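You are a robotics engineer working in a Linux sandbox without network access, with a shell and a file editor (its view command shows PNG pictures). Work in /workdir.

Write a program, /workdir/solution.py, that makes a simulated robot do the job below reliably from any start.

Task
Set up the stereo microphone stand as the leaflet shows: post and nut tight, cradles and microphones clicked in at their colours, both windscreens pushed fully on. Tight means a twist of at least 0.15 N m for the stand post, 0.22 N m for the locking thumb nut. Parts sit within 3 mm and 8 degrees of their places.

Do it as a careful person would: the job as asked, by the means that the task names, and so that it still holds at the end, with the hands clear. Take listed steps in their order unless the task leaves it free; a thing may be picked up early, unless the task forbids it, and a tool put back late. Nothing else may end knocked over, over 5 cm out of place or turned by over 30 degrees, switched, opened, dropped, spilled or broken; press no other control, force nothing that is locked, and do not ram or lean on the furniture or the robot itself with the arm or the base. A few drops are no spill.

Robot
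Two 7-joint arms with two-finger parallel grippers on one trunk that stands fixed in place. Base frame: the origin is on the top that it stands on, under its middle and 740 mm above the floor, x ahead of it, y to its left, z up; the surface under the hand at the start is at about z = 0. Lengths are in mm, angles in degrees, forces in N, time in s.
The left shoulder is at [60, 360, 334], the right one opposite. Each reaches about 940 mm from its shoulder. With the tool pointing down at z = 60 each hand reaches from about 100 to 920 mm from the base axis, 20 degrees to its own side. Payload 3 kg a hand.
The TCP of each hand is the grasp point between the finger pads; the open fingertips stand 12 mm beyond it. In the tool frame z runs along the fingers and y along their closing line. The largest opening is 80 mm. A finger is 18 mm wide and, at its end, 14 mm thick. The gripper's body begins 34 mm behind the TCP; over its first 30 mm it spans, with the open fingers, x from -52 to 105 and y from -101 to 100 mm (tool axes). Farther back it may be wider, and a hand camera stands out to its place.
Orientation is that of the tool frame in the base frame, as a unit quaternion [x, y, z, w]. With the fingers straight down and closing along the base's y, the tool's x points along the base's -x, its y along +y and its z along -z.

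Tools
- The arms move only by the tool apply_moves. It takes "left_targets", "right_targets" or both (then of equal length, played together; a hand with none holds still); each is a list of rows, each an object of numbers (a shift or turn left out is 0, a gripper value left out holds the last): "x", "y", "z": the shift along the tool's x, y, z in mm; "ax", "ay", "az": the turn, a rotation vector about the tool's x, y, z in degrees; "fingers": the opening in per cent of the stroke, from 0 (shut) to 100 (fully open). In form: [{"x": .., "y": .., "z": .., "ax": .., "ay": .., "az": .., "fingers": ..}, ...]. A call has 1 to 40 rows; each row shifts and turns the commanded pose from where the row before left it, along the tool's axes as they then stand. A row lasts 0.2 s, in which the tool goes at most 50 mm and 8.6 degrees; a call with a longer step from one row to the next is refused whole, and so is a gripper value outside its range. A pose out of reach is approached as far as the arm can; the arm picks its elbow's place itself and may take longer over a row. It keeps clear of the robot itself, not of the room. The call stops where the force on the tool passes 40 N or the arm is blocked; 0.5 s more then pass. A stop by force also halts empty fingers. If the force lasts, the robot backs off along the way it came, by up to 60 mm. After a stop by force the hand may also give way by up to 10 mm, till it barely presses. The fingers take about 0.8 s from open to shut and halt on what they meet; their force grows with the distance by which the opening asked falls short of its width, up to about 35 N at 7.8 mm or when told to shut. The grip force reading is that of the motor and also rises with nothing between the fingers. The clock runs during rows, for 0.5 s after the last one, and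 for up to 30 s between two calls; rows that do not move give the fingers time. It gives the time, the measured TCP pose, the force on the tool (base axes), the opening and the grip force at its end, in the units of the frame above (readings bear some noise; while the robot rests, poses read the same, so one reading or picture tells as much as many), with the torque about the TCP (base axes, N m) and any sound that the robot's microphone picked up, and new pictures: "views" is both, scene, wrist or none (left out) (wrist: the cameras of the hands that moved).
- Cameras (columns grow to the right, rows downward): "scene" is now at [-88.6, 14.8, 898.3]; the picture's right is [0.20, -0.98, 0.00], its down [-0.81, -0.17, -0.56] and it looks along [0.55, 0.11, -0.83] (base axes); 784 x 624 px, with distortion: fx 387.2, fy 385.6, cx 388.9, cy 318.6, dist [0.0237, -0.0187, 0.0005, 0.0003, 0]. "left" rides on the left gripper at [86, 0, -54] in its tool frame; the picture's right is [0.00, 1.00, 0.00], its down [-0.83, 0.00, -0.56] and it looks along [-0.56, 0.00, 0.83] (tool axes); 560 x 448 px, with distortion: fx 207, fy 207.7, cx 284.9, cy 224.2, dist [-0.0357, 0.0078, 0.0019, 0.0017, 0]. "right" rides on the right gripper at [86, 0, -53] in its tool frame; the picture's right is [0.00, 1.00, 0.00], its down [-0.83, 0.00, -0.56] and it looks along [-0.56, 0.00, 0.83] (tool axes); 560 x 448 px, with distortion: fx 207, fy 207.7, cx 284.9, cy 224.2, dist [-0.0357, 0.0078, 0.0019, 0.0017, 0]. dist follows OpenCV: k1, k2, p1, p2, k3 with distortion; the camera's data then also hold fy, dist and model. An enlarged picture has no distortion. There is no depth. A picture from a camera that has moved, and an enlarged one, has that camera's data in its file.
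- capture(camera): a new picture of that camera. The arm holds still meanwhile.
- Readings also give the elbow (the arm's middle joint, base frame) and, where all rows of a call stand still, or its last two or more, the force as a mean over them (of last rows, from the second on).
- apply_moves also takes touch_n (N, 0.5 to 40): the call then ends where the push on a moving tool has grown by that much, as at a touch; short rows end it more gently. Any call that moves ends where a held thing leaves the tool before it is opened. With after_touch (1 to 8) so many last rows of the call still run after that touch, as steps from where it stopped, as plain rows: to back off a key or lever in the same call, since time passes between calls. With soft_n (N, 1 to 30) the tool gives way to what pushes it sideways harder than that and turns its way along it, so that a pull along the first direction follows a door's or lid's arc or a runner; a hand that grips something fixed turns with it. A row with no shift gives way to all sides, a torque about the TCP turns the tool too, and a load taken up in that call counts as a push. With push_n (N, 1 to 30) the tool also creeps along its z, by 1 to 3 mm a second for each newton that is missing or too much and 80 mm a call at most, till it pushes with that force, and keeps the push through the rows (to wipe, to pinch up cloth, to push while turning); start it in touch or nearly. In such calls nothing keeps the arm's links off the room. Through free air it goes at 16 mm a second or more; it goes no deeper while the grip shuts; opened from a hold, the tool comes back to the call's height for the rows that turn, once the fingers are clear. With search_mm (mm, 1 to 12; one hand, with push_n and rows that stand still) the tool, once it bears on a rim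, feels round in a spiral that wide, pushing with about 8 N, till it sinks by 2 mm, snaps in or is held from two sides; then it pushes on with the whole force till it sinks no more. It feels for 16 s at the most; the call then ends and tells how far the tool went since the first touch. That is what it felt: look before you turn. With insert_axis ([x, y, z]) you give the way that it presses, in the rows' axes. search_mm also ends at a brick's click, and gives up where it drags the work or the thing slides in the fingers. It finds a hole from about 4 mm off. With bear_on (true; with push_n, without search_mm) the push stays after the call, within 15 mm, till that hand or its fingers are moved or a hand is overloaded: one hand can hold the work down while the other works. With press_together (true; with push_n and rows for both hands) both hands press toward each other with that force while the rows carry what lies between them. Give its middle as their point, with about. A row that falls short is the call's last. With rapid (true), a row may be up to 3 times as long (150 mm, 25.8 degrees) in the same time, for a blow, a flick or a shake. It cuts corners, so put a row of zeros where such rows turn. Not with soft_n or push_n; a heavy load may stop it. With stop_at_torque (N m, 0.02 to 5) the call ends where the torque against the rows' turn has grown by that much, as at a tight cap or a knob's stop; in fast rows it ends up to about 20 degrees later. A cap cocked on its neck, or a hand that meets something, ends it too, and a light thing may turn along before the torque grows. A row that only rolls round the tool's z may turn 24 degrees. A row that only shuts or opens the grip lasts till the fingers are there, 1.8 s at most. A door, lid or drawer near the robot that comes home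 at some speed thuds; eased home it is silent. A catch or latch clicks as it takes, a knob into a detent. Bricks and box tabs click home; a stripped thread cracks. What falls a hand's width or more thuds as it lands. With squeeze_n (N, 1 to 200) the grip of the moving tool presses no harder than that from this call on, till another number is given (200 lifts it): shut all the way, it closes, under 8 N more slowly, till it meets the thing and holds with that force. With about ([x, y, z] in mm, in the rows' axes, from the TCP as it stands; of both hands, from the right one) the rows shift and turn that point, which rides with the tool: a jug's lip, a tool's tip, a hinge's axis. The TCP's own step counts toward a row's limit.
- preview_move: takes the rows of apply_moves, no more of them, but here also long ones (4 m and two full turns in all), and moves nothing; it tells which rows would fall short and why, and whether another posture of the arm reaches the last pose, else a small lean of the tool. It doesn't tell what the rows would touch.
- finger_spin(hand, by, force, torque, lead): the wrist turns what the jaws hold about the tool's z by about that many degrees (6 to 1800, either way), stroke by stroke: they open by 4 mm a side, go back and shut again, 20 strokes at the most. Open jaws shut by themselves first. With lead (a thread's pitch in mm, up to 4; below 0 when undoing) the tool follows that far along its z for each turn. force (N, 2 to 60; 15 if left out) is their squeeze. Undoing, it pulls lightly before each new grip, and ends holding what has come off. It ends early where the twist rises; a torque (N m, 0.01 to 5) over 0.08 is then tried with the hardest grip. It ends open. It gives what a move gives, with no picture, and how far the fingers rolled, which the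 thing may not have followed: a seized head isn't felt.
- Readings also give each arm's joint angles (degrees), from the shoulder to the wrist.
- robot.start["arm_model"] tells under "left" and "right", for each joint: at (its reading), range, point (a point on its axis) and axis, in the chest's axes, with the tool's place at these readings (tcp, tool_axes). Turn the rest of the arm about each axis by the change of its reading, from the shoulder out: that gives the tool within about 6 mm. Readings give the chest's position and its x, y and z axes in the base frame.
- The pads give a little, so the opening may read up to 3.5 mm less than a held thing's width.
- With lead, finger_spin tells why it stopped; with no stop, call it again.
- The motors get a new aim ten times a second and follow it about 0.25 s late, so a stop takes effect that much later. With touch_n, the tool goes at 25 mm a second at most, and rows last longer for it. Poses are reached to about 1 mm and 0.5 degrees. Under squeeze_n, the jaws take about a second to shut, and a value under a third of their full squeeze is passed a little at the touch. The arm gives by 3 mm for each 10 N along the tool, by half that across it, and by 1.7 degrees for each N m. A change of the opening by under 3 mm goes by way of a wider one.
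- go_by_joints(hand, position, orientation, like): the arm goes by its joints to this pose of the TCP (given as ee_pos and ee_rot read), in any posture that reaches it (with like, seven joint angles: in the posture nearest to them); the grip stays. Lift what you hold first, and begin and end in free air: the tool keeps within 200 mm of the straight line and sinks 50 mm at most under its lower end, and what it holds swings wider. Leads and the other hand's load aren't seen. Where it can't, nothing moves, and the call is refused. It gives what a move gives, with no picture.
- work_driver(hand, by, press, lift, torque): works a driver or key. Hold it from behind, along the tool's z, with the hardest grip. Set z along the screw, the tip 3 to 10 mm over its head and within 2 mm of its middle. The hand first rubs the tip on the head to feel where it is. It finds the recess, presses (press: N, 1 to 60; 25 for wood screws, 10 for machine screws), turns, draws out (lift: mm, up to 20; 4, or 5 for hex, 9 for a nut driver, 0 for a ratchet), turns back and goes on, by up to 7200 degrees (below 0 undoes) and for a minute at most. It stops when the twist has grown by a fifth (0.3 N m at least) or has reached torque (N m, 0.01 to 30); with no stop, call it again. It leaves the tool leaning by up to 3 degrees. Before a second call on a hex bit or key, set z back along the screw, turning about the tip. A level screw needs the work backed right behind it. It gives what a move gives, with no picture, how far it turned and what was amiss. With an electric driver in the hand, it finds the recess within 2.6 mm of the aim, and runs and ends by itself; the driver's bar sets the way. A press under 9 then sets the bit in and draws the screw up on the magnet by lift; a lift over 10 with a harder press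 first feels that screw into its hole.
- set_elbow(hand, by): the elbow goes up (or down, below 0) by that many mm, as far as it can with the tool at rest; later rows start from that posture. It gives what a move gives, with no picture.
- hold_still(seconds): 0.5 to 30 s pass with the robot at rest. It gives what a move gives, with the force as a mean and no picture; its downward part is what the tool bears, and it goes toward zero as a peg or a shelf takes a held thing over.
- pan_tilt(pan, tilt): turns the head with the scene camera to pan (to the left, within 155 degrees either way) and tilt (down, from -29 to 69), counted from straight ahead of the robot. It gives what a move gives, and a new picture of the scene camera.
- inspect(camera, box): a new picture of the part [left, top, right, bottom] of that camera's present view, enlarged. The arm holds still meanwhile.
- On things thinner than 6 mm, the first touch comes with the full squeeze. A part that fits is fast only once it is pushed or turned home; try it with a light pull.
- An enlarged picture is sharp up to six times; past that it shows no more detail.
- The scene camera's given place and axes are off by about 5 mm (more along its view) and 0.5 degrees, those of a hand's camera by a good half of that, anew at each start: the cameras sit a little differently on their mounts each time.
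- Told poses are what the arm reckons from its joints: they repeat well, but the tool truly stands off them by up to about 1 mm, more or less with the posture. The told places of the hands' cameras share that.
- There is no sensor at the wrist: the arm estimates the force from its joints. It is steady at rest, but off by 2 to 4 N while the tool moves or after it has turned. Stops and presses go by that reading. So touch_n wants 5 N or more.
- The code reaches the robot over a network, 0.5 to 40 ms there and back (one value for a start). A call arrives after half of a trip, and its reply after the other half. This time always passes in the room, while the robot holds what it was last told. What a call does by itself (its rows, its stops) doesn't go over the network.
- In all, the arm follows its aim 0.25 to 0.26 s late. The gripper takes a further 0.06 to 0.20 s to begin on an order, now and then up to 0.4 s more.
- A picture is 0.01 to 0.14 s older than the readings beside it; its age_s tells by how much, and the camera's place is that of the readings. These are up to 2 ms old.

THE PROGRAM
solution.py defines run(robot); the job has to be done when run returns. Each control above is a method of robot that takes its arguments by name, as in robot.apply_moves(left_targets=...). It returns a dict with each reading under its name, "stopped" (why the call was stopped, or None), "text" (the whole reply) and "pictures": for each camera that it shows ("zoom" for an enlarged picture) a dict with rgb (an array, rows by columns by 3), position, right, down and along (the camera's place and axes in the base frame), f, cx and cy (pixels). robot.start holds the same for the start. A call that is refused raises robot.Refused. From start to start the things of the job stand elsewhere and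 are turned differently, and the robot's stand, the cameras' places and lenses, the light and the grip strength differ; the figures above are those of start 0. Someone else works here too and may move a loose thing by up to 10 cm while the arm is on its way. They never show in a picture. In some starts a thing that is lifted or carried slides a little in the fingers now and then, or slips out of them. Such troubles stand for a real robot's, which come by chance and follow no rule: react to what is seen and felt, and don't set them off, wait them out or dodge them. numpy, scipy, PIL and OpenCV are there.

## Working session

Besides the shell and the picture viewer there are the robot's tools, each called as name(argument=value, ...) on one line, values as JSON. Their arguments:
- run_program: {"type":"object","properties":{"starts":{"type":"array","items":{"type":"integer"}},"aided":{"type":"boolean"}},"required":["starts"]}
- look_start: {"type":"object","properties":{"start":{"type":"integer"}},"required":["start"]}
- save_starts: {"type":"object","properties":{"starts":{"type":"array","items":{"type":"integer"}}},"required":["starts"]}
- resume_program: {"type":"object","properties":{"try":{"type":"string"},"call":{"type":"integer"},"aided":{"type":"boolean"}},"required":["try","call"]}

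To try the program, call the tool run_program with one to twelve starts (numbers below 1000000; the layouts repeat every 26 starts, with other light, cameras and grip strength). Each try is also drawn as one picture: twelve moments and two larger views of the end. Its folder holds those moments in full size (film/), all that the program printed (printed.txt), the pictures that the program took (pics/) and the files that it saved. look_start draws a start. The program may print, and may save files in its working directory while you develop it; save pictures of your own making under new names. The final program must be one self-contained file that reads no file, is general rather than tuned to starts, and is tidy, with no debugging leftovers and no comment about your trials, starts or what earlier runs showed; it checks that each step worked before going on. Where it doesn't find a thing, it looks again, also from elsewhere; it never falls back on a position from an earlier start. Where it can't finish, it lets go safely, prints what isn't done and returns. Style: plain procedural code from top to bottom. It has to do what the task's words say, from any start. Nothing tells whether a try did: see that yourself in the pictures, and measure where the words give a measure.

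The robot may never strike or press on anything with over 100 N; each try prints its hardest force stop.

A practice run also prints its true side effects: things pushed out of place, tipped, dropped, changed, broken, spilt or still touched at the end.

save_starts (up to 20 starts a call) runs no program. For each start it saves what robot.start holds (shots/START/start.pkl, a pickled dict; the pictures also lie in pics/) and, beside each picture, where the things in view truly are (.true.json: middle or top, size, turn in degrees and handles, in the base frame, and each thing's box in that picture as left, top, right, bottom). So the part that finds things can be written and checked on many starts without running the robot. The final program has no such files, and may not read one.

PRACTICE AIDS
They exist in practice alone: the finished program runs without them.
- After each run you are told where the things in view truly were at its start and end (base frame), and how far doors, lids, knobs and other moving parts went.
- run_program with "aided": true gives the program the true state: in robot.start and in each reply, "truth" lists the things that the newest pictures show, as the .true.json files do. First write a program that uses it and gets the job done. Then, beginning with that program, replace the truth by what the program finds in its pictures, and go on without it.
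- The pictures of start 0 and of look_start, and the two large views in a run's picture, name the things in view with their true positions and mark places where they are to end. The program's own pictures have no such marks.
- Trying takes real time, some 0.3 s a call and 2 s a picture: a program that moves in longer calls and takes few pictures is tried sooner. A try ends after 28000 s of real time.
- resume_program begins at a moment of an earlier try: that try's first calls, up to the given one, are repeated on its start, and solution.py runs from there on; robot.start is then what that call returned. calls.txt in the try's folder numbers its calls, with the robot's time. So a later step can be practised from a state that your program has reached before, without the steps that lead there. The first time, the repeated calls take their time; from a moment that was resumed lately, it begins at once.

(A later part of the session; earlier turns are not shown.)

```bash
cd /workdir; cut -c1-230 runs/023_start0/log.txt | head -190
```

```text
[4 6s]   near caddy 0.58 [ 479.7 -141.5    9.1] z[-0.01  0.    1.  ] xb-179.8 moved [-0.4  0.5  0.1]
[4 6s] bench [500.  80.   9.] z[0. 0. 1.] xb0.0 caddy [ 479.7 -141.5    9.1] z[-0.01  0.    1.  ] xb0.2 {'scene': array([117.74, 130.6 , 116.18], dtype=float32), 'right': array([109.64, 131.27, 119.  ], dtype=float32), 'left': arr
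[7 6s]   afresh foot [524.1  79.2   9. ] z[-0.  0.  1.] xb-0.0 [0.81, 0.18, 0.15, 0.08] 0.4s
[7 6s]   afresh post [390.1 -82.5  14. ] z[ 0. -0.  1.] xb0.0 [0.83, 0.81, 0.38, 0.33, 0.32] 0.4s
[7 6s]   afresh ring [383.5   0.2   9. ] z[-0.  0.  1.] xb-0.0 [0.99, 0.98] 0.1s
[7 6s]   afresh bar [393.4 309.8  21.1] z[-0.   -0.01  1.  ] xb90.6 [0.93, 0.93, 0.09] 6.2s
[7 6s]   afresh nut [584.2 398.4   9. ] z[ 0. -0.  1.] xb-0.0 [0.9, 0.44, 0.41, 0.4, 0.38] 0.3s
[7 6s]   afresh red cradle [485.7 384.8   9. ] z[ 0. -0.  1.] xb-38.2 [0.89, 0.34, 0.24, 0.24, 0.23] 1.5s
[7 6s]   afresh white cradle [481.5 453.3   9. ] z[-0.  0.  1.] xb-60.0 [0.84, 0.5, 0.35, 0.33, 0.29] 1.6s
[7 6s]   afresh red microphone [ 540.3 -207.1   23.9] z[1.   0.01 0.  ] xb-179.6 [0.89, 0.26, 0.24, 0.22] 5.2s
[7 6s]   afresh white microphone [ 525.9 -130.9   23.9] z[-0.58  0.82  0.  ] xb-54.9 [0.96, 0.43, 0.41, 0.32, 0.18] 9.9s
[7 6s]   afresh first windscreen [ 430.5 -209.4   31.8] z[-1.    0.02  0.  ] xb-1.3 [0.74, 0.6, 0.52, 0.46, 0.46] 7.4s
[7 6s]   afresh second windscreen [704.8 449.2  17.7] z[-0.49  0.87  0.  ] xb-60.7 [0.74, 0.6, 0.52, 0.46, 0.46] 7.8s
[11 40s]   near foot 0.79 [526.2  70.1   9.1] z[ 0. -0.  1.] xb-0.0 moved [ 2.1 -9.1  0.1]
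[17 51s] calibrate left [526.43  69.89   8.59] [ 0.39 -0.1  -3.13  0.12 -0.6  -0.02]
[22 60s]   near foot 0.88 [526.7  70.    9.7] z[-0. -0.  1.] xb-0.0 moved [ 0.5 -0.2  0.7]
[28 72s] calibrate right [527.09  69.6   10.35] [ 2.66  1.46 -9.41  0.03 -0.53  0.02]
[33 80s]   near caddy 0.54 [ 482.  -152.5    9. ] z[-0.01 -0.    1.  ] xb-179.8 moved [-0.1 -0.6  0. ]
[33 80s]   near caddy 0.55 [ 482.  -151.2    9.1] z[-0.01  0.01  1.  ] xb-0.2 moved [-0.1  0.9  0.1]
[33 80s] bench [502.  70.   9.] z[0. 0. 1.] xb0.0 caddy [ 482.  -151.2    9.1] z[-0.01  0.01  1.  ] xb-0.2 {'scene': array([117.54, 130.36, 115.9 ], dtype=float32), 'right': array([109.64, 131.27, 119.  ], dtype=float32), 'left': 
[33 80s] ready {'scene': array([0., 0., 0.]), 'right': array([-0.33,  0.14, -1.35]), 'left': array([ 0.33, -0.14,  0.41])} [0.   0.   0.   0.12 0.51 0.01]
[33 80s] ===== post real 115
[36 80s]   afresh post [392.1 -91.1  14. ] z[0. 0. 1.] xb0.0 [0.88, 0.82, 0.82, 0.58, 0.35] 0.5s
[36 80s]   afresh ring [385.8  -8.6   9. ] z[-0.  0.  1.] xb-0.0 [0.99, 0.26] 0.1s
[36 80s]   afresh bar [396.  300.5  21. ] z[-0. -0.  1.] xb90.2 [0.92, 0.08] 6.8s
[36 80s]   afresh nut [586.8 388.    9. ] z[0. 0. 1.] xb-0.0 [0.92, 0.45, 0.39, 0.38, 0.38] 0.3s
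[36 80s]   afresh red cradle [488.3 374.9   9. ] z[-0.  0.  1.] xb-38.6 [0.89, 0.3, 0.29, 0.25, 0.2] 1.6s
[36 80s]   afresh white cradle [484.2 443.1   9. ] z[-0.  0.  1.] xb-60.3 [0.86, 0.54, 0.33, 0.26, 0.16] 1.7s
[36 80s]   afresh red microphone [ 542.6 -217.3   23.9] z[ 1.  0. -0.] xb0.2 [0.83, 0.32, 0.27] 5.9s
[36 80s]   afresh white microphone [ 528.5 -140.7   23.9] z[-0.57  0.82 -0.  ] xb124.8 [0.97, 0.71, 0.35, 0.24, 0.13] 10.7s
[36 80s]   afresh first windscreen [ 432.4 -158.2   31.8] z[-1.  0.  0.] xb-0.2 [0.72, 0.7, 0.6, 0.48, 0.47] 6.5s
[36 80s]   afresh second windscreen [ 432.6 -218.6   31.8] z[-1. -0.  0.] xb0.1 [0.72, 0.7, 0.6, 0.48, 0.47] 6.3s
[38 113s]   near post 0.79 [393.8 -90.   10.6] z[-0.    0.01  1.  ] xb0.0 moved [ 1.4  1.3 -3.4]
[38 113s]   plan post right 0.0 [393.7 -89.6  94.6] z[-0.  0. -1.] xb-135.0 (43.5, 23.5) 0.0s
[41 116s]   plan post right 0.0 [393.6 -89.6  98. ] z[-0.  0. -1.] xb-135.0 (43.5, 23.5) 0.0s
[45 122s]   closed 22.6 [ 0.25 -0.16  0.05  0.27  0.24 -0.01] [-0.2, 2.1, -0.7]
[51 128s]   close foot 2 0.82 [526.7  69.6   9.1] z[0. 0. 1.] xb0.0 d [-0.  -0.1  0.1  0.   0.   0. ] 0.1s
[52 128s]   close post 1 0.72 [504.8  90.8  73.9] z[0.01 0.01 1.  ] xb0.0 d [-0.5  0.   1.  -0.   0.8 -0. ] 0.1s
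[58 134s]   feed 14 3.3 -> 4.1 [526.3  69.  124. ] z[ 0.01  0.   -1.  ] xb-135.0 [-0.1, 3.8, -0.3]
[59 194s]   ! finger_spin ['fingers rolled: 900.0', 'strokes: 7']
[60 219s]   ! finger_spin ['fingers rolled: 158.0', 'strokes: 4', 'stopped: the twist at the wrist rose to the torque asked for']
[61 232s]   ! finger_spin ['fingers rolled: 17.0', 'strokes: 2', 'stopped: the twist at the wrist rose to the torque asked for']
[67 236s]   close post 2 0.51 [525.8  69.6  38.8] z[0. 0. 1.] xb0.0 d [-0.9 -0.  -0.3  0.   0.   0. ] 0.1s
[67 236s]   CONFIRM post [-0.89 -0.05 -0.32]
[67 236s] >>> The post is on.
[67 236s] ===== ring real 367
[73 244s]   near ring 0.98 [387.3  -8.4   7.9] z[-0.01  0.01  1.  ] xb-0.0 moved [ 1.4  0.3 -1.1]
[73 244s]   plan ring right 1.2 [387.2  -8.3  22.2] z[-0.  0. -1.] xb-30.0 (52, 32) 0.0s
[75 248s]   plan ring right 1.2 [387.   -8.4  22.2] z[-0.  0. -1.] xb-30.0 (52, 32) 0.0s
[80 255s]   closed 31.0 [-0.11 -0.06  0.45  0.61  0.07 -0.44] [-0.5, -1.7, -1.5]
[87 263s]   close post 2 0.57 [526.6  69.9  38.6] z[0. 0. 1.] xb0.0 d [ 0.7  0.3 -0.2  0.   0.   0. ] 0.1s
[88 263s]   close ring 1 0.96 [504.7  90.9 176. ] z[ 0. -0.  1.] xb-104.8 d [-0.9  0.1  0.2  0.1  0.1  0. ] 0.1s
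[99 276s]   feed 26 -0.8 -> 0.4 [526.1  69.2 141.6] z[ 0.01 -0.01 -1.  ] xb-134.6 [1.8, -0.5, 3.4]
[105 281s]   close ring 2 0.91 [526.6  69.3 128.5] z[0. 0. 1.] xb0.0 d [ 0.  -0.6 -0.1  0.   0.   0. ] 0.1s
[105 281s]   CONFIRM ring [ 0.04 -0.59 -0.11]
[105 281s] >>> The ring is on.
[105 281s] ===== bar real 445
[111 287s]   near bar 0.84 [397.3 299.3  20.8] z[-0.01  0.    1.  ] xb89.6 moved [ 1.2 -1.1 -0.3]
[111 287s]   plan bar left 3.8 [397.2 299.4  34.5] z[-0.  0. -1.] xb-90.4 (48, 28) 0.0s
[113 291s]   plan bar left 3.8 [397.4 299.4  34.5] z[-0.  0. -1.] xb-90.3 (48, 28) 0.0s
[121 301s]   closed 27.8 [ 0.37 -0.37 -0.21 -0.08  0.41  0.06] [-1.3, 1.5, 2.0]
[128 309s]   close post 2 0.67 [526.3  69.3  39.5] z[0. 0. 1.] xb0.0 d [-0.2 -0.6  0.9  0.   0.   0. ] 0.1s
[129 309s]   close bar 1 0.83 [526.6 100.1 176.9] z[-0. -0.  1.] xb-0.3 d [-0.2 -0.6 -0.2  0.  -0.3  0.2] 0.1s
[137 318s]   feed 17 -0.8 -> 0.0 [525.8  69.5 152. ] z[-0.01  0.   -1.  ] xb-179.8 [1.5, 3.1, 3.7]
[143 323s]   close bar 2 0.79 [525.6  69.8 138.7] z[0. 0. 1.] xb0.2 d [-0.7  0.5  0.2 -0.   0.   0.2] 0.1s
[143 323s]   CONFIRM bar [-0.75  0.53  0.2 ]
[143 323s] >>> The bar is on.
[143 323s] ===== nut real 520
[149 328s]   near nut 0.92 [587.3 386.2   8.4] z[ 0.01 -0.01  1.  ] xb0.0 moved [ 0.7 -1.8 -0.6]
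[149 328s]   plan nut left 0.4 [587.3 386.2  24. ] z[ 0. -0. -1.] xb-180.0 (51.5, 31.5) 0.0s
[151 330s]   plan nut left 0.4 [587.2 386.5  24. ] z[ 0.  0. -1.] xb-180.0 (51.5, 31.5) 0.0s
[159 339s]   closed 30.5 [-0.75 -0.77 -0.61 -0.23 -0.34  0.12] [-0.8, 0.5, -1.2]
[166 347s]   close post 2 0.68 [525.9  69.6  40.3] z[0. 0. 1.] xb0.0 d [-0.5  0.3  0.8  0.   0.   0. ] 0.1s
[167 347s]   close nut 1 0.98 [541.4  94.3 178. ] z[ 0. -0.  1.] xb-30.1 d [-1.2 -0.6 -1.  -0.   0.2 -0. ] 0.1s
[175 355s]   feed 9 4.7 -> 6.0 [525.4  69.6 162. ] z[ 0.01 -0.   -1.  ] xb149.9 [-0.3, 2.2, 5.2]
[176 410s]   ! finger_spin ['fingers rolled: 900.0', 'strokes: 6']
[177 460s]   ! finger_spin ['fingers rolled: 541.0', 'strokes: 5', 'stopped: the twist at the wrist rose to the torque asked for']
[178 467s]   ! finger_spin ['fingers rolled: 40.0', 'strokes: 1']
[179 481s]   ! finger_spin ['fingers rolled: 18.0', 'strokes: 2', 'stopped: the twist at the wrist rose to the torque asked for']
[184 485s]   close nut 2 0.89 [525.7  69.  146.7] z[0. 0. 1.] xb0.0 d [-0.1 -0.6 -0.6  0.   0.   0. ] 0.1s
[184 485s]   CONFIRM nut [-0.14 -0.59 -0.63]
[184 485s] >>> The nut is on.
[184 485s] ===== red cradle real 831
[188 492s]   near red cradle 0.00 [488.7 375.4   9. ] z[-0.  0.  1.] xb-39.9 moved [0.5 0.5 0. ]
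[188 492s]   near white cradle 0.27 [474.3 433.9   9. ] z[-0.  0.  1.] xb-58.0 moved [-9.8 -9.  -0. ]
[188 492s]   afresh red cradle None [0.38, 0.31, 0.24, 0.24, 0.23] 1.8s
[210 519s]   afresh red cradle [489.3 372.8  10. ] z[-0.  0.  1.] xb-38.6 [0.96, 0.83, 0.66, 0.54, 0.51] 3.4s
[210 519s]   afresh white cradle None [0.44, 0.35, 0.27, 0.26, 0.18] 3.0s
[212 527s]   near red cradle 0.91 [489.4 373.2   8.9] z[-0.  0.  1.] xb-38.5 moved [ 0.1  0.3 -1.2]
[212 527s]   plan red cradle left 0.5 [489.3 373.2  37. ] z[-0.  0. -1.] xb-128.5 (47, 27) 0.0s
[214 529s]   plan red cradle left 0.5 [489.9 373.8  37. ] z[ 0.  0. -1.] xb-128.7 (47, 27) 0.0s
[221 538s]   closed 26.6 [ 0.11  0.08  0.49 -0.05  0.1  -0.18] [1.2, -0.6, -1.4]
[227 546s]   close bar 2 0.74 [525.2  69.8 138.1] z[ 0. -0.  1.] xb-4.8 d [-0.6 -6.5 -0.5  0.  -0.  -4.9] 0.1s
[228 546s]   close red cradle 1 0.88 [630.8  69.8 182.3] z[ 0.   -0.01  1.  ] xb179.7 d [-0.3  0.2 -0.3  0.1  0.5  0.1] 0.1s
[240 559s]   ! apply_moves ['heard: snap']
[240 559s]   feed 13 -2.5 -> -0.1 [599.9  63.9 174.3] z[ 0.   -0.01 -1.  ] xb85.5 [2.7, 2.4, 7.7]
[247 566s]   close red cradle 2 0.86 [600.   63.9 147.2] z[ 0. -0.  1.] xb-4.9 d [ 0.1  0.3  0.1  0.1  0.1 -0.1] 0.1s
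[247 566s]   CONFIRM red cradle [0.07 0.36 0.09]
[247 566s] >>> The red cradle is on.
[247 566s] ===== white cradle real 958
[251 569s]   afresh white cradle [484.  443.2   9. ] z[-0.  0.  1.] xb-60.3 [0.86, 0.49, 0.35, 0.32, 0.0] 2.0s
[253 573s]   near white cradle 0.91 [485.2 440.7  10.2] z[-0.    0.01  1.  ] xb-60.7 moved [ 1.2 -2.3  1.2]
[253 573s]   plan white cradle left 0.3 [485.2 440.9  37. ] z[-0.  0. -1.] xb-150.7 (47, 27) 0.0s
[255 575s]   plan white cradle left 0.3 [485.3 441.2  37. ] z[-0.  0. -1.] xb-150.6 (47, 27) 0.0s
[259 581s]   closed 26.6 [ 0.17 -0.06  0.19  0.06 -0.22  0.12] [1.9, -0.2, 1.3]
[265 588s]   close bar 2 0.74 [525.3  69.1 138. ] z[-0. -0.  1.] xb-4.7 d [ 0.1 -0.7 -0.2  0.  -0.   0. ] 0.1s
[266 588s]   close white cradle 1 0.90 [480.3  73.4 181.9] z[ 0.   -0.01  1.  ] xb175.2 d [-0.9  0.4 -0.7 -0.   0.6  0.1] 0.1s
[274 598s]   ! apply_moves ['heard: snap']
[274 598s]   feed 13 -2.5 -> 0.0 [450.2  76.5 174.1] z[-0.   -0.01 -1.  ] xb85.3 [-0.3, 1.6, 9.0]
[281 604s]   close white cradle 2 0.87 [450.5  75.3 146.9] z[ 0. -0.  1.] xb-4.7 d [-0.  -0.  -0.1  0.1  0.   0.1] 0.1s
[281 604s]   CONFIRM white cradle [-0.03 -0.01 -0.07]
[281 604s] >>> The white cradle is on.
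[281 604s] ===== red microphone real 1035
[287 610s]   near red microphone 0.89 [ 538.  -214.2   27.9] z[ 1.   -0.01  0.01] xb179.7 moved [-4.3  3.1  3.9]
[287 610s]   plan red microphone right 6.2 [ 509.  -214.    30.6] z[ 0.01 -0.   -1.  ] xb-0.4 (40, 20) 0.4s
[289 615s]   plan red microphone right 6.1 [ 508.3 -214.    32.8] z[ 0.  0. -1.] xb-0.3 (40, 20) 0.3s
[295 624s] >>> Setback: the fingers did not close on the part alone.
[296 629s] ===== white microphone real 1070
[301 632s]   near white microphone 0.96 [ 528.8 -139.3   22.4] z[-0.57  0.82  0.01] xb-55.3 moved [ 0.4  0.6 -1.4]
[301 632s]   plan white microphone right 8.1 [ 509.4 -111.3   27.3] z[-0.    0.01 -1.  ] xb124.7 (40, 20) 0.8s
[303 636s]   plan white microphone right 7.7 [ 509.1 -111.2   27.2] z[-0.  0. -1.] xb124.6 (40, 20) 0.7s
[308 644s]   closed 19.1 [-0.1   0.25  0.15 -0.05 -0.15  0.05] [-1.3, 0.5, -1.4]
[315 653s]   close white cradle 2 0.70 [450.4  76.4 145.9] z[-0. -0.  1.] xb-4.7 d [-0.1  1.  -1.  -0.  -0.  -0. ] 0.1s
[316 653s]   close white microphone 1 0.85 [420.1  76.3 215.4] z[-0.08 -1.   -0.  ] xb-22.6 d [ 0.6  0.7  0.5 -0.   0.1  0.1] 0.1s
[326 664s]   feed 15 0.5 -> 1.3 [448.2  43.1 182.9] z[-0.    0.01 -1.  ] xb-94.6 [-2.7, -2.2, -2.9]
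[332 669s]   close white microphone 2 0.84 [450.6  75.8 177.9] z[-0.08 -1.    0.  ] xb93.9 d [ 0.2 -0.5 -0.5 -0.2  0.   0.1] 0.1s
[332 669s]   CONFIRM white microphone [-0.53 -0.2   0.51]
[346 686s]   lean 6 [-0.19 -0.33 -0.22] [-1.8, -1.7, 5.3]
[362 707s]   lean 11 [ 0.51  0.27 -0.72] [-3.0, -2.4, 11.3]
[364 709s] >>> Setback: the white microphone does not click in.
[365 712s] ===== red microphone real 1207
[368 712s]   near foot 0.53 [521.4  68.9   9.1] z[-0.  0.  1.] xb-0.0 moved [-5.4 -0.7  0. ]
[368 712s]   afresh foot None [0.29, 0.2, 0.16, 0.14] 0.2s
[370 715s]   near red microphone 0.80 [ 537.9 -214.1   28.4] z[ 1. -0.  0.] xb-179.4 moved [-0.8  1.3 -1.4]
[370 715s]   plan red microphone right 6.0 [ 566.9 -214.2   31.5] z[ 0.  0. -1.] xb-0.2 (40, 20) 0.4s
[372 721s]   plan red microphone right 6.2 [ 566.5 -213.7   33.9] z[ 0.01  0.   -1.  ] xb-0.3 (40, 20) 0.4s
[382 733s] >>> Setback: the fingers did not close on the part alone.
[383 739s] ===== white microphone real 1242
[386 739s]   near second windscreen 0.08 [ 425.  -212.1   31.8] z[-1.    0.09  0.  ] xb-5.0 moved [-7.3  8.4  0. ]
[386 739s]   near foot 0.54 [521.5  69.    9.1] z[-0.  0.  1.] xb-0.0 moved [-5.3 -0.6  0. ]
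[386 739s]   afresh foot None [0.31, 0.29, 0.21] 0.2s
[386 739s]   afresh second windscreen [677.5 641.3  17.8] z[ 0.64 -0.77  0.  ] xb130.1 [0.93, 0.85, 0.8, 0.62, 0.61] 8.6s
[388 751s]   near white microphone 0.86 [450.7  76.3 177.7] z[-0.08 -1.    0.01] xb86.2 moved [-0.8 -1.1 -0.1]
[388 751s]   plan white microphone left 4.8 [447.9  42.5 181. ] z[-0.   -0.01 -1.  ] xb85.3 (40, 20) 0.1s
[390 754s]   plan white microphone left 4.8 [448.3  42.2 180.7] z[ 0.    0.01 -1.  ] xb85.4 (40, 20) 0.1s
[394 760s]   closed 19.1 [-0.05  0.23  0.12  0.44  0.05 -0.27] [0.4, -0.9, 0.8]
[400 764s]   close white cradle 2 0.35 [450.3  75.4 146.1] z[-0. -0.  1.] xb-4.7 d [-0.1 -0.9  0.2 -0.  -0.  -0.1] 0.1s
[401 764s]   close white microphone 1 0.89 [480.8  74.  215.8] z[-0.08 -1.   -0.  ] xb-36.9 d [ 0.1  0.1 -1.  -0.  -0.1  0. ] 0.1s
[409 773s]   feed 15 0.5 -> 1.4 [447.5  41.3 180.4] z[-0.01  0.   -1.  ] xb85.6 [0.1, -1.7, 1.0]
[415 778s]   close white microphone 2 0.73 [450.1  75.  179.4] z[-0.08 -1.   -0.01] xb-95.9 d [-0.2 -0.4  0.8  0.5 -0.   0. ] 0.1s
[415 778s]   CONFIRM white microphone [0.79 0.18 0.43]
[429 796s]   lean 6 [ 1.36 -0.6  -0.56] [-3.3, 0.7, 10.0]
[445 814s]   lean 11 [ 0.66 -0.4  -0.56] [-4.4, -0.5, 11.1]
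[447 816s] >>> Setback: the white microphone does not click in.
[448 820s] ===== red microphone real 1364
[451 820s]   near foot 0.56 [521.4  69.    9.1] z[ 0. -0.  1.] xb-0.0 moved [-5.3 -0.7  0. ]
[453 822s]   near red microphone 0.92 [ 537.8 -213.    28.3] z[ 1.   -0.01  0.01] xb-178.8 moved [-0.4  1.2 -2.3]
[453 822s]   plan red microphone right 7.0 [ 577.8 -213.2   31.5] z[ 0.01  0.   -1.  ] xb-0.3 (40, 20) 0.6s
[455 828s]   plan red microphone right 7.3 [ 497.5 -212.1   33.1] z[ 0.01  0.   -1.  ] xb-0.2 (40, 20) 0.7s
[461 838s] >>> Setback: the fingers did not close on the part alone.
[462 843s] ===== white microphone real 1395
[465 843s]   near second windscreen 0.65 [685.2 647.6  17.7] z[ 0.64 -0.76  0.  ] xb130.1 moved [0.3 0.2 0. ]
[465 843s]   near foot 0.54 [521.5  69.    9.1] z[ 0. -0.  1.] xb-0.0 moved [-5.3 -0.7  0. ]
[465 843s]   afresh foot None [0.3, 0.15, 0.14] 0.2s
[467 847s]   near white microphone 0.84 [450.4  73.7 177.9] z[-0.08 -1.    0.01] xb87.1 moved [ 0.3 -0.7 -1.4]
[467 847s]   plan white microphone left 4.8 [447.9  44.8 181.1] z[-0.   -0.01 -1.  ] xb85.2 (40, 20) 0.1s
[469 850s]   plan white microphone left 4.8 [448.1  44.5 180.9] z[ 0.    0.01 -1.  ] xb85.2 (40, 20) 0.1s
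[476 859s]   closed 19.1 [-0.07 -0.15  0.31 -0.05 -0.24 -0.17] [-0.2, 0.2, 0.3]
[482 865s]   close white cradle 2 0.56 [450.8  75.5 147.3] z[ 0. -0.  1.] xb-4.7 d [ 0.5  0.1  1.2 -0.   0.   0.1] 0.1s
[483 865s]   close white microphone 1 0.84 [481.   72.9 216.1] z[-0.09 -1.    0.  ] xb95.8 d [-0.2  0.  -1.  -0.  -0.3  0.4] 0.1s
[492 874s]   feed 15 0.5 -> 0.5 [448.3  46.7 181.4] z[ 0.  0. -1.] xb85.9 [0.7, 0.5, 1.2]
[498 880s]   close white microphone 2 0.74 [450.2  75.4 179.2] z[-0.08 -1.   -0.01] xb-92.3 d [-0.6 -0.1 -0.6  0.5 -0.   0.2] 0.1s
[498 880s]   CONFIRM white microphone [-0.54  0.6   0.17]
[510 895s]   lean 6 [ 1.07 -0.4  -0.14] [-2.4, -0.3, 7.8]
[528 917s]   lean 11 [ 0.77 -1.1  -0.34] [-1.7, 4.0, 14.3]
[530 920s] >>> Setback: the white microphone does not click in.
[531 923s] ===== red microphone real 1505
[534 923s]   near foot 0.51 [521.6  68.9   9.1] z[0. 0. 1.] xb-0.0 moved [-5.1 -0.7  0. ]
[534 923s]   afresh foot None [0.35, 0.16, 0.14] 0.2s
[536 926s]   near red microphone 0.92 [ 538.  -211.8   28.3] z[ 1. -0.  0.] xb-176.3 moved [-0.4  1.2 -2.1]
[536 926s]   plan red microphone right 7.0 [ 578.  -211.9   31.4] z[ 0.  0. -1.] xb-0.1 (40, 20) 0.6s
[538 931s]   plan red microphone right 7.2 [ 577.7 -211.1   33.9] z[ 0.01  0.   -1.  ] xb-0.1 (40, 20) 0.7s
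[544 940s] >>> Setback: the fingers did not close on the part alone.
[545 946s] ===== white microphone real 1535
[548 946s]   near first windscreen 0.55 [ 432.1 -156.    31.6] z[-1.    0.01  0.01] xb-0.7 moved [0.  0.3 0. ]
[548 946s]   near foot 0.51 [521.7  68.9   9.1] z[-0. -0.  1.] xb-0.0 moved [-5.  -0.8  0. ]
[548 946s]   afresh foot None [0.33, 0.33] 0.2s
[550 950s]   near white microphone 0.82 [450.5  74.3 177.8] z[-0.08 -1.    0.01] xb83.1 moved [-0.  -0.8 -1.4]
[550 950s]   plan white microphone left 4.8 [447.8  40.5 181.1] z[-0.   -0.01 -1.  ] xb85.5 (40, 20) 0.1s
[552 953s]   plan white microphone left 4.8 [448.2  40.3 180.9] z[ 0.    0.01 -1.  ] xb85.5 (40, 20) 0.1s
```

View /workdir/runs/023_start0/film.png

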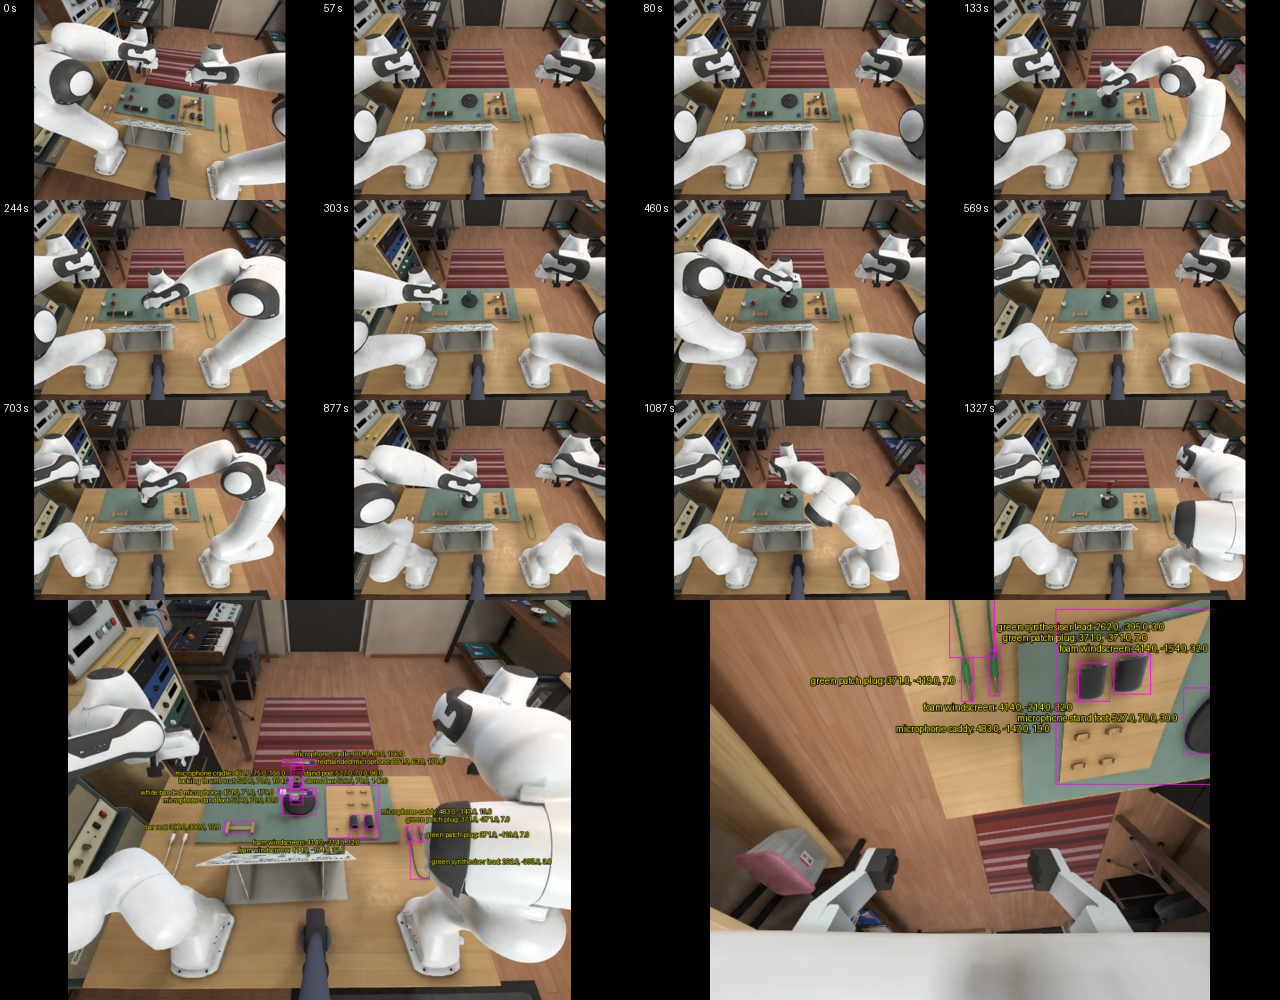

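```bash
cd /workdir && grep -n "heard\|lean\|>>>\|CONFIRM" runs/023_start0/log.txt | tail -32 | cut -c1-160; ls runs; grep -l snap runs/0[01]*/printed.txt
```

```text
128:[346 686s]   lean 6 [-0.19 -0.33 -0.22] [-1.8, -1.7, 5.3]
129:[362 707s]   lean 11 [ 0.51  0.27 -0.72] [-3.0, -2.4, 11.3]
130:[364 709s] >>> Setback: the white microphone does not click in.
137:[382 733s] >>> Setback: the fingers did not close on the part alone.
151:[415 778s]   CONFIRM white microphone [0.79 0.18 0.43]
152:[429 796s]   lean 6 [ 1.36 -0.6  -0.56] [-3.3, 0.7, 10.0]
153:[445 814s]   lean 11 [ 0.66 -0.4  -0.56] [-4.4, -0.5, 11.1]
154:[447 816s] >>> Setback: the white microphone does not click in.
160:[461 838s] >>> Setback: the fingers did not close on the part alone.
173:[498 880s]   CONFIRM white microphone [-0.54  0.6   0.17]
174:[510 895s]   lean 6 [ 1.07 -0.4  -0.14] [-2.4, -0.3, 7.8]
175:[528 917s]   lean 11 [ 0.77 -1.1  -0.34] [-1.7, 4.0, 14.3]
176:[530 920s] >>> Setback: the white microphone does not click in.
183:[544 940s] >>> Setback: the fingers did not close on the part alone.
196:[576 978s]   CONFIRM white microphone [-0.33  0.67 -0.21]
197:[587 992s]   lean 6 [ 0.86 -0.72 -0.12] [0.6, -2.1, 7.3]
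198:[606 1015s]   lean 11 [ 1.36 -1.42 -0.52] [-0.5, -1.1, 11.1]
199:[608 1018s] >>> Setback: the white microphone does not click in.
214:[643 1068s]   CONFIRM red microphone [-0.55 -0.25  0.22]
215:[655 1084s]   lean 6 [ 0.95  0.56 -0.6 ] [1.0, 1.1, 5.5]
216:[674 1108s]   lean 11 [ 0.35  0.56 -0.9 ] [-0.5, 0.9, 11.3]
217:[676 1111s] >>> Setback: the red microphone does not click in.
232:[712 1155s]   CONFIRM white microphone [-0.05  0.8  -0.43]
233:[726 1172s]   lean 6 [ 0.49 -0.2  -0.73] [0.2, -3.3, 8.5]
234:[739 1189s]   lean 11 [ 1.19 -0.7  -0.83] [1.6, -0.9, 11.7]
235:[741 1191s] >>> Setback: the white microphone does not click in.
242:[767 1226s] >>> Setback: the red microphone is not to be seen.
257:[806 1287s]   CONFIRM white microphone [-0.54  0.07 -0.55]
258:[819 1302s]   lean 6 [ 0.6  -0.55 -0.3 ] [-0.4, 1.7, 4.7]
259:[833 1320s]   lean 11 [ 0.6  -1.45 -0.4 ] [-2.3, 0.0, 11.2]
260:[835 1323s] >>> Setback: the white microphone does not click in.
261:[836 1327s] >>> Not done: red microphone, white microphone, first windscreen, second windscreen.
002_start1
004_start0
005_start0
006_start0
007_start0
008_start0
008_start14
008_start21
009_start0
010_start0
011_start0
012_start0
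013_start0
014_start0
015_start0
016_start0
017_start0
018_start0
019_start0
020_start0
021_start30
022_start27
022_start31
022_start37
022_start44
022_start47
022_start48
022_start51
023_start0
runs/011_start0/printed.txt
runs/012_start0/printed.txt
runs/017_start0/printed.txt
```

```bash
cd /workdir && awk '$1>=324 && $1<=364' runs/023_start0/trace.txt | cut -c1-110
```

```text
324 661.9 apply_ r [448.   42.5 190.6] yaw 85.6 lean 0.6 F [-1.6 -2.4 -3.4] w 19.0 34.8 j [  0.  18.  46. 124.
325 663.0 apply_ r [448.3  42.6 188.4] yaw 85.5 lean 0.6 F [-2.9 -1.9 -4. ] w 19.0 34.9 j [  1.  18.  46. 124.
326 664.2 apply_ r [448.3  42.5 185.5] yaw 85.5 lean 0.6 F [-2.7 -2.2 -2.9] w 19.0 35.2 j [  1.  19.  46. 124.
327 665.5 apply_ r [448.3  42.5 185.5] yaw 85.5 lean 0.6 F [-2.9 -1.5 -2. ] w 31.0 0.0 j [  1.  19.  46. 124. 
328 666.6 apply_ r [447.6  42.8 225.5] yaw 85.5 lean 0.6 F [-2.5 -1.6 -3. ] w 31.0 0.0 j [ -2.  14.  49. 123. 
329 667.8 apply_ r [473.3  41.  224.9] yaw 85.5 lean 0.6 F [-1.6 -2.3 -1.3] w 31.0 0.0 j [ -1.  17.  47. 120. 
331 669.3 apply_ r [423.1  44.9 225.1] yaw 85.5 lean 0.6 F [-2.3 -1.  -2.8] w 31.0 0.0 j [ -1.  11.  50. 127. 
333 671.0 apply_ r [450.9  75.6 221.1] yaw 85.5 lean 0.2 F [-2.4 -2.6 -3.6] w 0.0 27.5 j [  2.  20.  48. 117. 
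334 672.3 apply_ r [450.5  75.2 203.8] yaw 85.5 lean 0.2 F [-2.1 -3.4 -1.5] w 0.0 27.3 j [  3.  22.  47. 118. 
335 673.3 apply_ r [450.6  75.2 204. ] yaw 85.5 lean 0.2 F [-2.2 -3.3 -1.6] w 0.0 27.0 j [  3.  22.  47. 118. 
336 674.2 apply_ r [451.2  76.3 203.9] yaw 85.5 lean 0.2 F [-1.8 -3.7 -2.4] w 0.0 27.3 j [  3.  22.  47. 118. 
337 675.1 apply_ r [451.1  76.3 203.9] yaw 85.5 lean 0.2 F [-1.7 -3.7 -2.3] w 0.0 27.3 j [  3.  22.  47. 118. 
338 676.0 apply_ r [451.1  76.3 203.9] yaw 85.5 lean 0.2 F [-1.8 -3.5 -2.3] w 0.0 27.3 j [  3.  22.  47. 118. 
339 677.2 apply_ r [451.1  76.3 203.9] yaw 85.5 lean 0.2 F [-1.6 -3.7 -2.4] w 0.0 27.2 j [  3.  22.  47. 118. 
340 678.5 apply_ r [451.1  74.9 202. ] yaw 85.5 lean 0.4 F [-2.7 -2.2 -2.7] w 0.0 27.2 j [  3.  22.  47. 118. 
341 679.9 apply_ r [451.1  74.8 201.9] yaw 85.5 lean 0.4 F [-2.5 -2.1 -2.3] w 0.0 26.9 j [  3.  22.  47. 118. 
342 681.2 apply_ r [451.   74.7 201.1] yaw 85.5 lean 0.3 F [-2.4 -2.1 -0.5] w 0.0 27.4 j [  3.  22.  47. 118. 
343 682.5 apply_ r [451.1  74.7 201. ] yaw 85.5 lean 0.3 F [-2.2 -2.2  1. ] w 0.0 27.5 j [  3.  22.  47. 118. 
344 683.8 apply_ r [451.1  74.7 201. ] yaw 85.5 lean 0.3 F [-2.3 -2.   1. ] w 0.0 27.1 j [  3.  22.  47. 118. 
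345 685.2 apply_ r [451.3  75.  200.9] yaw 85.5 lean 0.3 F [-2.5 -2.5  3.3] w 0.0 27.1 j [  3.  22.  47. 118. 
346 686.5 apply_ r [450.7  75.3 201. ] yaw 85.5 lean 0.4 F [-1.8 -1.7  5.3] w 0.0 27.1 j [  3.  22.  47. 118. 
347 687.6 apply_ r [450.8  75.3 205.2] yaw 85.5 lean 0.4 F [-2.6 -2.1 -1.5] w 0.0 27.0 j [  3.  22.  47. 118. 
348 688.6 apply_ r [450.9  75.5 203.3] yaw 85.5 lean 0.4 F [-1.5 -2.7 -1.7] w 0.0 27.3 j [  3.  22.  47. 118. 
349 689.7 apply_ r [451.   75.4 203.3] yaw 85.5 lean 0.4 F [-1.6 -2.7 -2. ] w 0.0 26.8 j [  3.  22.  47. 118. 
350 691.0 apply_ r [450.7  75.3 202.6] yaw 85.5 lean 0.4 F [-1.6 -2.9 -2. ] w 0.0 27.0 j [  3.  22.  47. 118. 
351 692.4 apply_ r [450.8  75.3 201.2] yaw 85.5 lean 0.4 F [-1.4 -2.9 -1.6] w 0.0 27.0 j [  3.  22.  47. 118. 
352 693.7 apply_ r [450.8  75.3 201.2] yaw 85.5 lean 0.4 F [-1.4 -2.7 -1.7] w 0.0 27.8 j [  3.  22.  47. 118. 
353 695.0 apply_ r [450.8  75.4 201. ] yaw 85.5 lean 0.3 F [-1.6 -2.9  0.7] w 0.0 27.3 j [  3.  22.  47. 118. 
354 696.4 apply_ r [450.8  75.4 201. ] yaw 85.5 lean 0.3 F [-1.5 -2.9  0.7] w 0.0 27.1 j [  3.  22.  47. 118. 
355 697.7 apply_ r [451.   75.6 200.8] yaw 85.5 lean 0.3 F [-1.7 -3.3  3. ] w 0.0 26.7 j [  3.  22.  47. 118. 
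356 699.0 apply_ r [451.   75.7 200.8] yaw 85.5 lean 0.3 F [-1.6 -3.1  2.9] w 0.0 27.5 j [  3.  22.  47. 118. 
357 700.3 apply_ r [451.2  75.4 200.8] yaw 85.5 lean 0.4 F [-1.7 -2.2  5.1] w 0.0 27.3 j [  3.  22.  47. 118. 
358 701.7 apply_ r [451.2  75.3 200.8] yaw 85.5 lean 0.4 F [-1.6 -2.6  4.9] w 0.0 27.2 j [  3.  22.  47. 118. 
359 703.0 apply_ r [451.4  75.8 200.7] yaw 85.5 lean 0.4 F [-2.5 -3.5  6.9] w 0.0 26.8 j [  3.  22.  47. 118. 
360 704.3 apply_ r [451.   75.8 200.6] yaw 85.5 lean 0.4 F [-1.9 -1.9  8.3] w 0.0 27.5 j [  3.  22.  47. 118. 
361 705.7 apply_ r [451.   75.8 200.6] yaw 85.5 lean 0.4 F [-2.  -1.8  8.4] w 0.0 27.5 j [  3.  22.  47. 118. 
362 707.0 apply_ r [451.4  75.9 200.5] yaw 85.5 lean 0.4 F [-3.  -2.4 11.3] w 0.0 26.9 j [  3.  22.  47. 118. 
363 708.3 apply_ r [450.8  74.4 205.5] yaw 85.5 lean 0.4 F [-2.7 -2.  -2.3] w 0.0 27.3 j [  3.  22.  47. 118. 
364 709.3 apply_ r [450.6  75.1 225.5] yaw 85.5 lean 0.0 F [-1.5 -3.  -2.8] w 49.6 0.3 j [  2.  20.  48. 117. 
```

```bash
cd /workdir && for r in 011 012 017; do echo == $r; sed -n '/^def run/,$p' runs/${r}_start0/solution.py | head -60; grep -n -B3 -A1 "snap" runs/${r}_start0/printed.txt | cut -c1-170 | head -24; done
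```

```text
== 011
def run(robot):
    note(robot.start)
    h='left'; X=np.array([526.4,69.8])
    r=note(robot.finger_spin(hand=h,by=720,force=20,lead=1.5,torque=0.3)); brief(r,h)
    go(robot,h,[*X,220]); T=tr(robot,'nut','stereo bar','foot','post','ring')
    bar=[t for t in T if t['name']=='stereo bar'][0]
    a=bar['yaw']; d=np.array([np.cos(np.radians(a)),np.sin(np.radians(a))]); B=np.array(bar['centre'][:2])+[-0.8,0.2]
    for p,yaw,s in (([490,374],-38,1),([486,442],-60,-1)):
        pick(robot,h,p+[38],down(yaw-90),60,230)
        over(robot,h,[*(B+s*75*d),192],down(a-90)); shot(robot,h,(0,0,20))
        probe(robot,h,25,1,20); shot(robot,h,(0,0,20))
        mv(robot,h,[{'fingers':60}]); go(robot,h,[*(B+s*75*d),240])
        tr(robot,'cradle')
    go(robot,h,[520,380,300],down(0))
    h='right'; B=B+[0.8,0]; n=np.array([d[1],-d[0]])
    pick(robot,h,[540-2-30,-214,31],down(0),45,240)
    over(robot,h,[*(B+75*d-30*n),200],down(a-90)); shot(robot,h,(0,0,0),70)
    tr(robot,'red banded')
    probe(robot,h,30,1,20); shot(robot,h,(0,0,0),70)
    tr(robot,'red banded')
6-   locking thumb nut [[527.0, 70.0, 154.0], 78.0, 0, [146.0, 162.0]]
7-t=339.1 left p=[489.7, 374.5, 38.0] F=[1.5, 1.3, 1.0] M=[-0.12, 0.0, -0.04] w=26.6 g=35.1 []
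8-t=341.6 left p=[490.0, 373.5, 230.3] F=[3.0, 1.3, -1.7] M=[-0.07, 0.29, -0.32] w=26.6 g=35.2 []
9:191.4:-0.4 190.4:-0.3 189.5:-0.2 188.3:-0.7 187.2:-1.1 186.2:1.3 185.9:2.8 184.7:3.0 183.5:0.6 182.6:-0.1 181.5:-1.0 180.3:-0.5 179.2:-0.6 178.3:-0.7 177.1:-0.7 176.4:0
10-t=375.9 left p=[530.4, 144.1, 175.4] F=[-6.7, 3.1, 20.1] M=[-0.05, 0.07, -0.53] w=26.6 g=34.8 []
== 012
def run(robot):
    note(robot.start)
    go(robot,'left',[520,380,300],down(0))
    h='right'; a=87.6; d=np.array([np.cos(np.radians(a)),np.sin(np.radians(a))]);n=np.array([d[1],-d[0]]); K=np.array([531.1,144.0])
    pick(robot,h,[538,-214,31+7.5],down(0),45,240)
    over(robot,h,[*K,205],down(a-90)); shot(robot,h,(0,0,0),70)
    tr(robot,'red banded')
    probe(robot,h,30,1,5); shot(robot,h,(0,0,10),30)
    tr(robot,'red banded')
    mv(robot,h,[{'z':-2}]); mv(robot,h,[{'fingers':45}]); go(robot,h,[*K,215]); shot(robot,h,(0,0,30),30)
    tr(robot,'red banded')
    mv(robot,h,[{'fingers':0}]); go(robot,h,[*K,211])
    probe(robot,h,30,1,25)
    go(robot,h,[*K,240],fingers=70); shot(robot,h,(0,0,60),40)
    tr(robot,'red banded','cradle')
    go(robot,h,[430,-157,260])
    pick(robot,h,[414,-157,32],down(0),62,240)
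    over(robot,h,[*(K+n*100),177],down(a-90)); shot(robot,h,(24,0,0),40)
    tr(robot,'foam')
    for i in range(40):
        r=note(robot.apply_moves(right_targets=[{'x':2},{},{}]))
        print(r['right_ee_pos'],r['right_contact_force'],'heard' in r['text'],end=';')
        if r['right_contact_force'][0]>18: break
    shot(robot,h,(24,0,0),40)
    tr(robot,'foam','red banded','stereo','foot','nut')
    mv(robot,h,[{'fingers':80}]); go(robot,h,pose(h)[0]+[0,0,80])
    tr(robot,'foam','red banded','stereo','foot','nut')
8-t=410.3 right p=[531.6, 144.4, 196.2] F=[1.2, 1.6, -0.1] M=[-0.16, -0.07, -0.09] w=36.1 g=0.0 []
9-   red banded microphone [[533.0, 145.0, 179.0], 88.0, 11, [167.0, 191.0]]
10-t=412.5 right p=[531.2, 144.0, 215.5] F=[0.7, 1.4, 0.0] M=[-0.18, -0.11, -0.03] w=0.0 g=27.0 []
11:209.6:0.8 208.4:0.9 207.6:0.9 206.3:1.1 205.3:1.0 204.4:1.2 203.2:0.7 202.4:0.4 201.3:0.1 201.1:1.9 201.1:2.0 201.4:4.4['heard: snap'] 201.3:7.5 201.3:8.8 201.3:8.9 20
12-t=442.6 right p=[532.4, 144.9, 201.0] F=[-0.7, -2.3, 27.4] M=[-0.01, -0.06, -0.23] w=0.0 g=26.6 []
== 017
def run(robot):
    note(robot.start); h='right'
    p,R=pose(h); R=Rot.from_euler('z',-0.6,degrees=True).as_matrix()@R
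    p=p+[0,-0.35,1.55]; n=np.array([0.9986,-0.0525,0]); d=np.array([0.0525,0.9986,0])
    go(robot,h,p+n*4,R); go(robot,h,p,R)
    RL=Rot.from_euler('z',-3+12,degrees=True).as_matrix()@Rot.from_euler('x',-87,degrees=True).as_matrix()@down(0)
    G=np.array([531.4,143.8,207])-n*9+d*7
    go(robot,'left',G+d*120+[0,0,60],RL); go(robot,'left',G+d*40,RL,fingers=0); go(robot,'left',G+[0,0,4],RL,step=10); brief(go(robot,'left',G,RL,step=10),'left')
    def m(rows,h='right',**kw):
        r=note(robot.apply_moves(**{h+'_targets':rows+[{},{},{}]},**kw))
        return ''.join(l[6:] for l in r['text'].split('\n') if 'heard' in l)
    def st(h='right'): return f"{S[h+'_ee_pos']}{S[h+'_contact_force']}".replace(' ','')
    N=[0]
    def press():
        m([],'left'); f0=S['left_contact_force'][2]; s=''
        for i in range(16):
            s+=m([{'y':.5}],'left'); N[0]+=1
            if S['left_contact_force'][2]-f0>7: break
        print('  press',s,round(S['left_contact_force'][2]-f0,1),S['left_ee_pos'][2])
    def unpress(): 
        s=m([{'y':-.5}]*N[0],'left'); N[0]=0
        if s: print('  unpress',s)
    s=m([{'x':1}]*11); print('near',s,st())
    for i in range(4):
        s=m([{'x':.5}]*6); print('in',s,st())
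    press(); unpress()
    for hold,sq in ((0,200),(1,200),(0,2)):
      if sq<200: print('squeeze',m([{'fingers':0},{},{},{}],squeeze_n=sq),S['right_gripper_width'],S['right_grasp_force'])
      for k,g in (('y',1),('y',-1),('z',1),('z',-1)):
        if hold: press()
        m([]); p0=pose(h)[0]; f0=np.array(S['right_contact_force']); df=0*f0
        for i in range(9):
            s=m([{k:.3*g}])
            if s: break
            df=np.array(S['right_contact_force'])-f0
        print(hold,sq,k,g,round(.3*(i+1),1),s,(pose(h)[0]-p0).round(1),df.round(1),m([{k:-.3*g}]*(i+1)))
        if not hold: press()
        unpress()
    print('open',m([{'fingers':60}],squeeze_n=200),st())
    tr(robot,'foam','red banded','stereo','post')
6-in  [609.0,140.9,179.1][1.0,0.6,-1.3]
7-  press  9.7 203.0
8-0 200 y 1 0.9  pop [ 0.5  1.1 -0.2] [ 0.   0.  -0.2] 
9:  press  snap 8.6 202.6
10-0 200 y -1 1.8  pop [ 0.6 -1.9 -0.1] [ 1.3  0.5 -0.1] 
11:  press  snap 7.1 203.0
12-0 200 z 1 2.1  pop [ 0.8  0.  -1.4] [-0.9 -0.6  1.1] 
13:  press  snap 7.3 202.9
14-0 200 z -1 2.4  pop [0.1 0.  2.6] [ 0.   0.2 -2.6] 
15:  press  snap 7.2 202.9
16-  press  7.8 202.9
--
23-1 200 z -1 2.7  [ 0.  -0.4  0.4] [ 0.3 -1.  -5.2] 
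24-squeeze  35.5 4.0
25-0 2 y 1 0.3  pop [-0.3  1.1 -0.2] [ 0.  0. -0.] 
26:  press  snap 7.4 202.7
27-0 2 y -1 1.2  pop [ 0.4 -2.  -0.2] [0.4 0.7 0.1] 
28:  press  snap 7.6 202.9
29-0 2 z 1 2.7  [ 0.2  0.2 -0.9] [-0.7 -0.1  2.2] 
30-  press  9.2 203.0
31-0 2 z -1 2.1  pop [0.  0.1 2.2] [-0.9  0.6 -1.4] 
32:  press  snap 9.0 203.0
33-open  [608.4,140.6,179.0][0.5,0.9,0.2]
```

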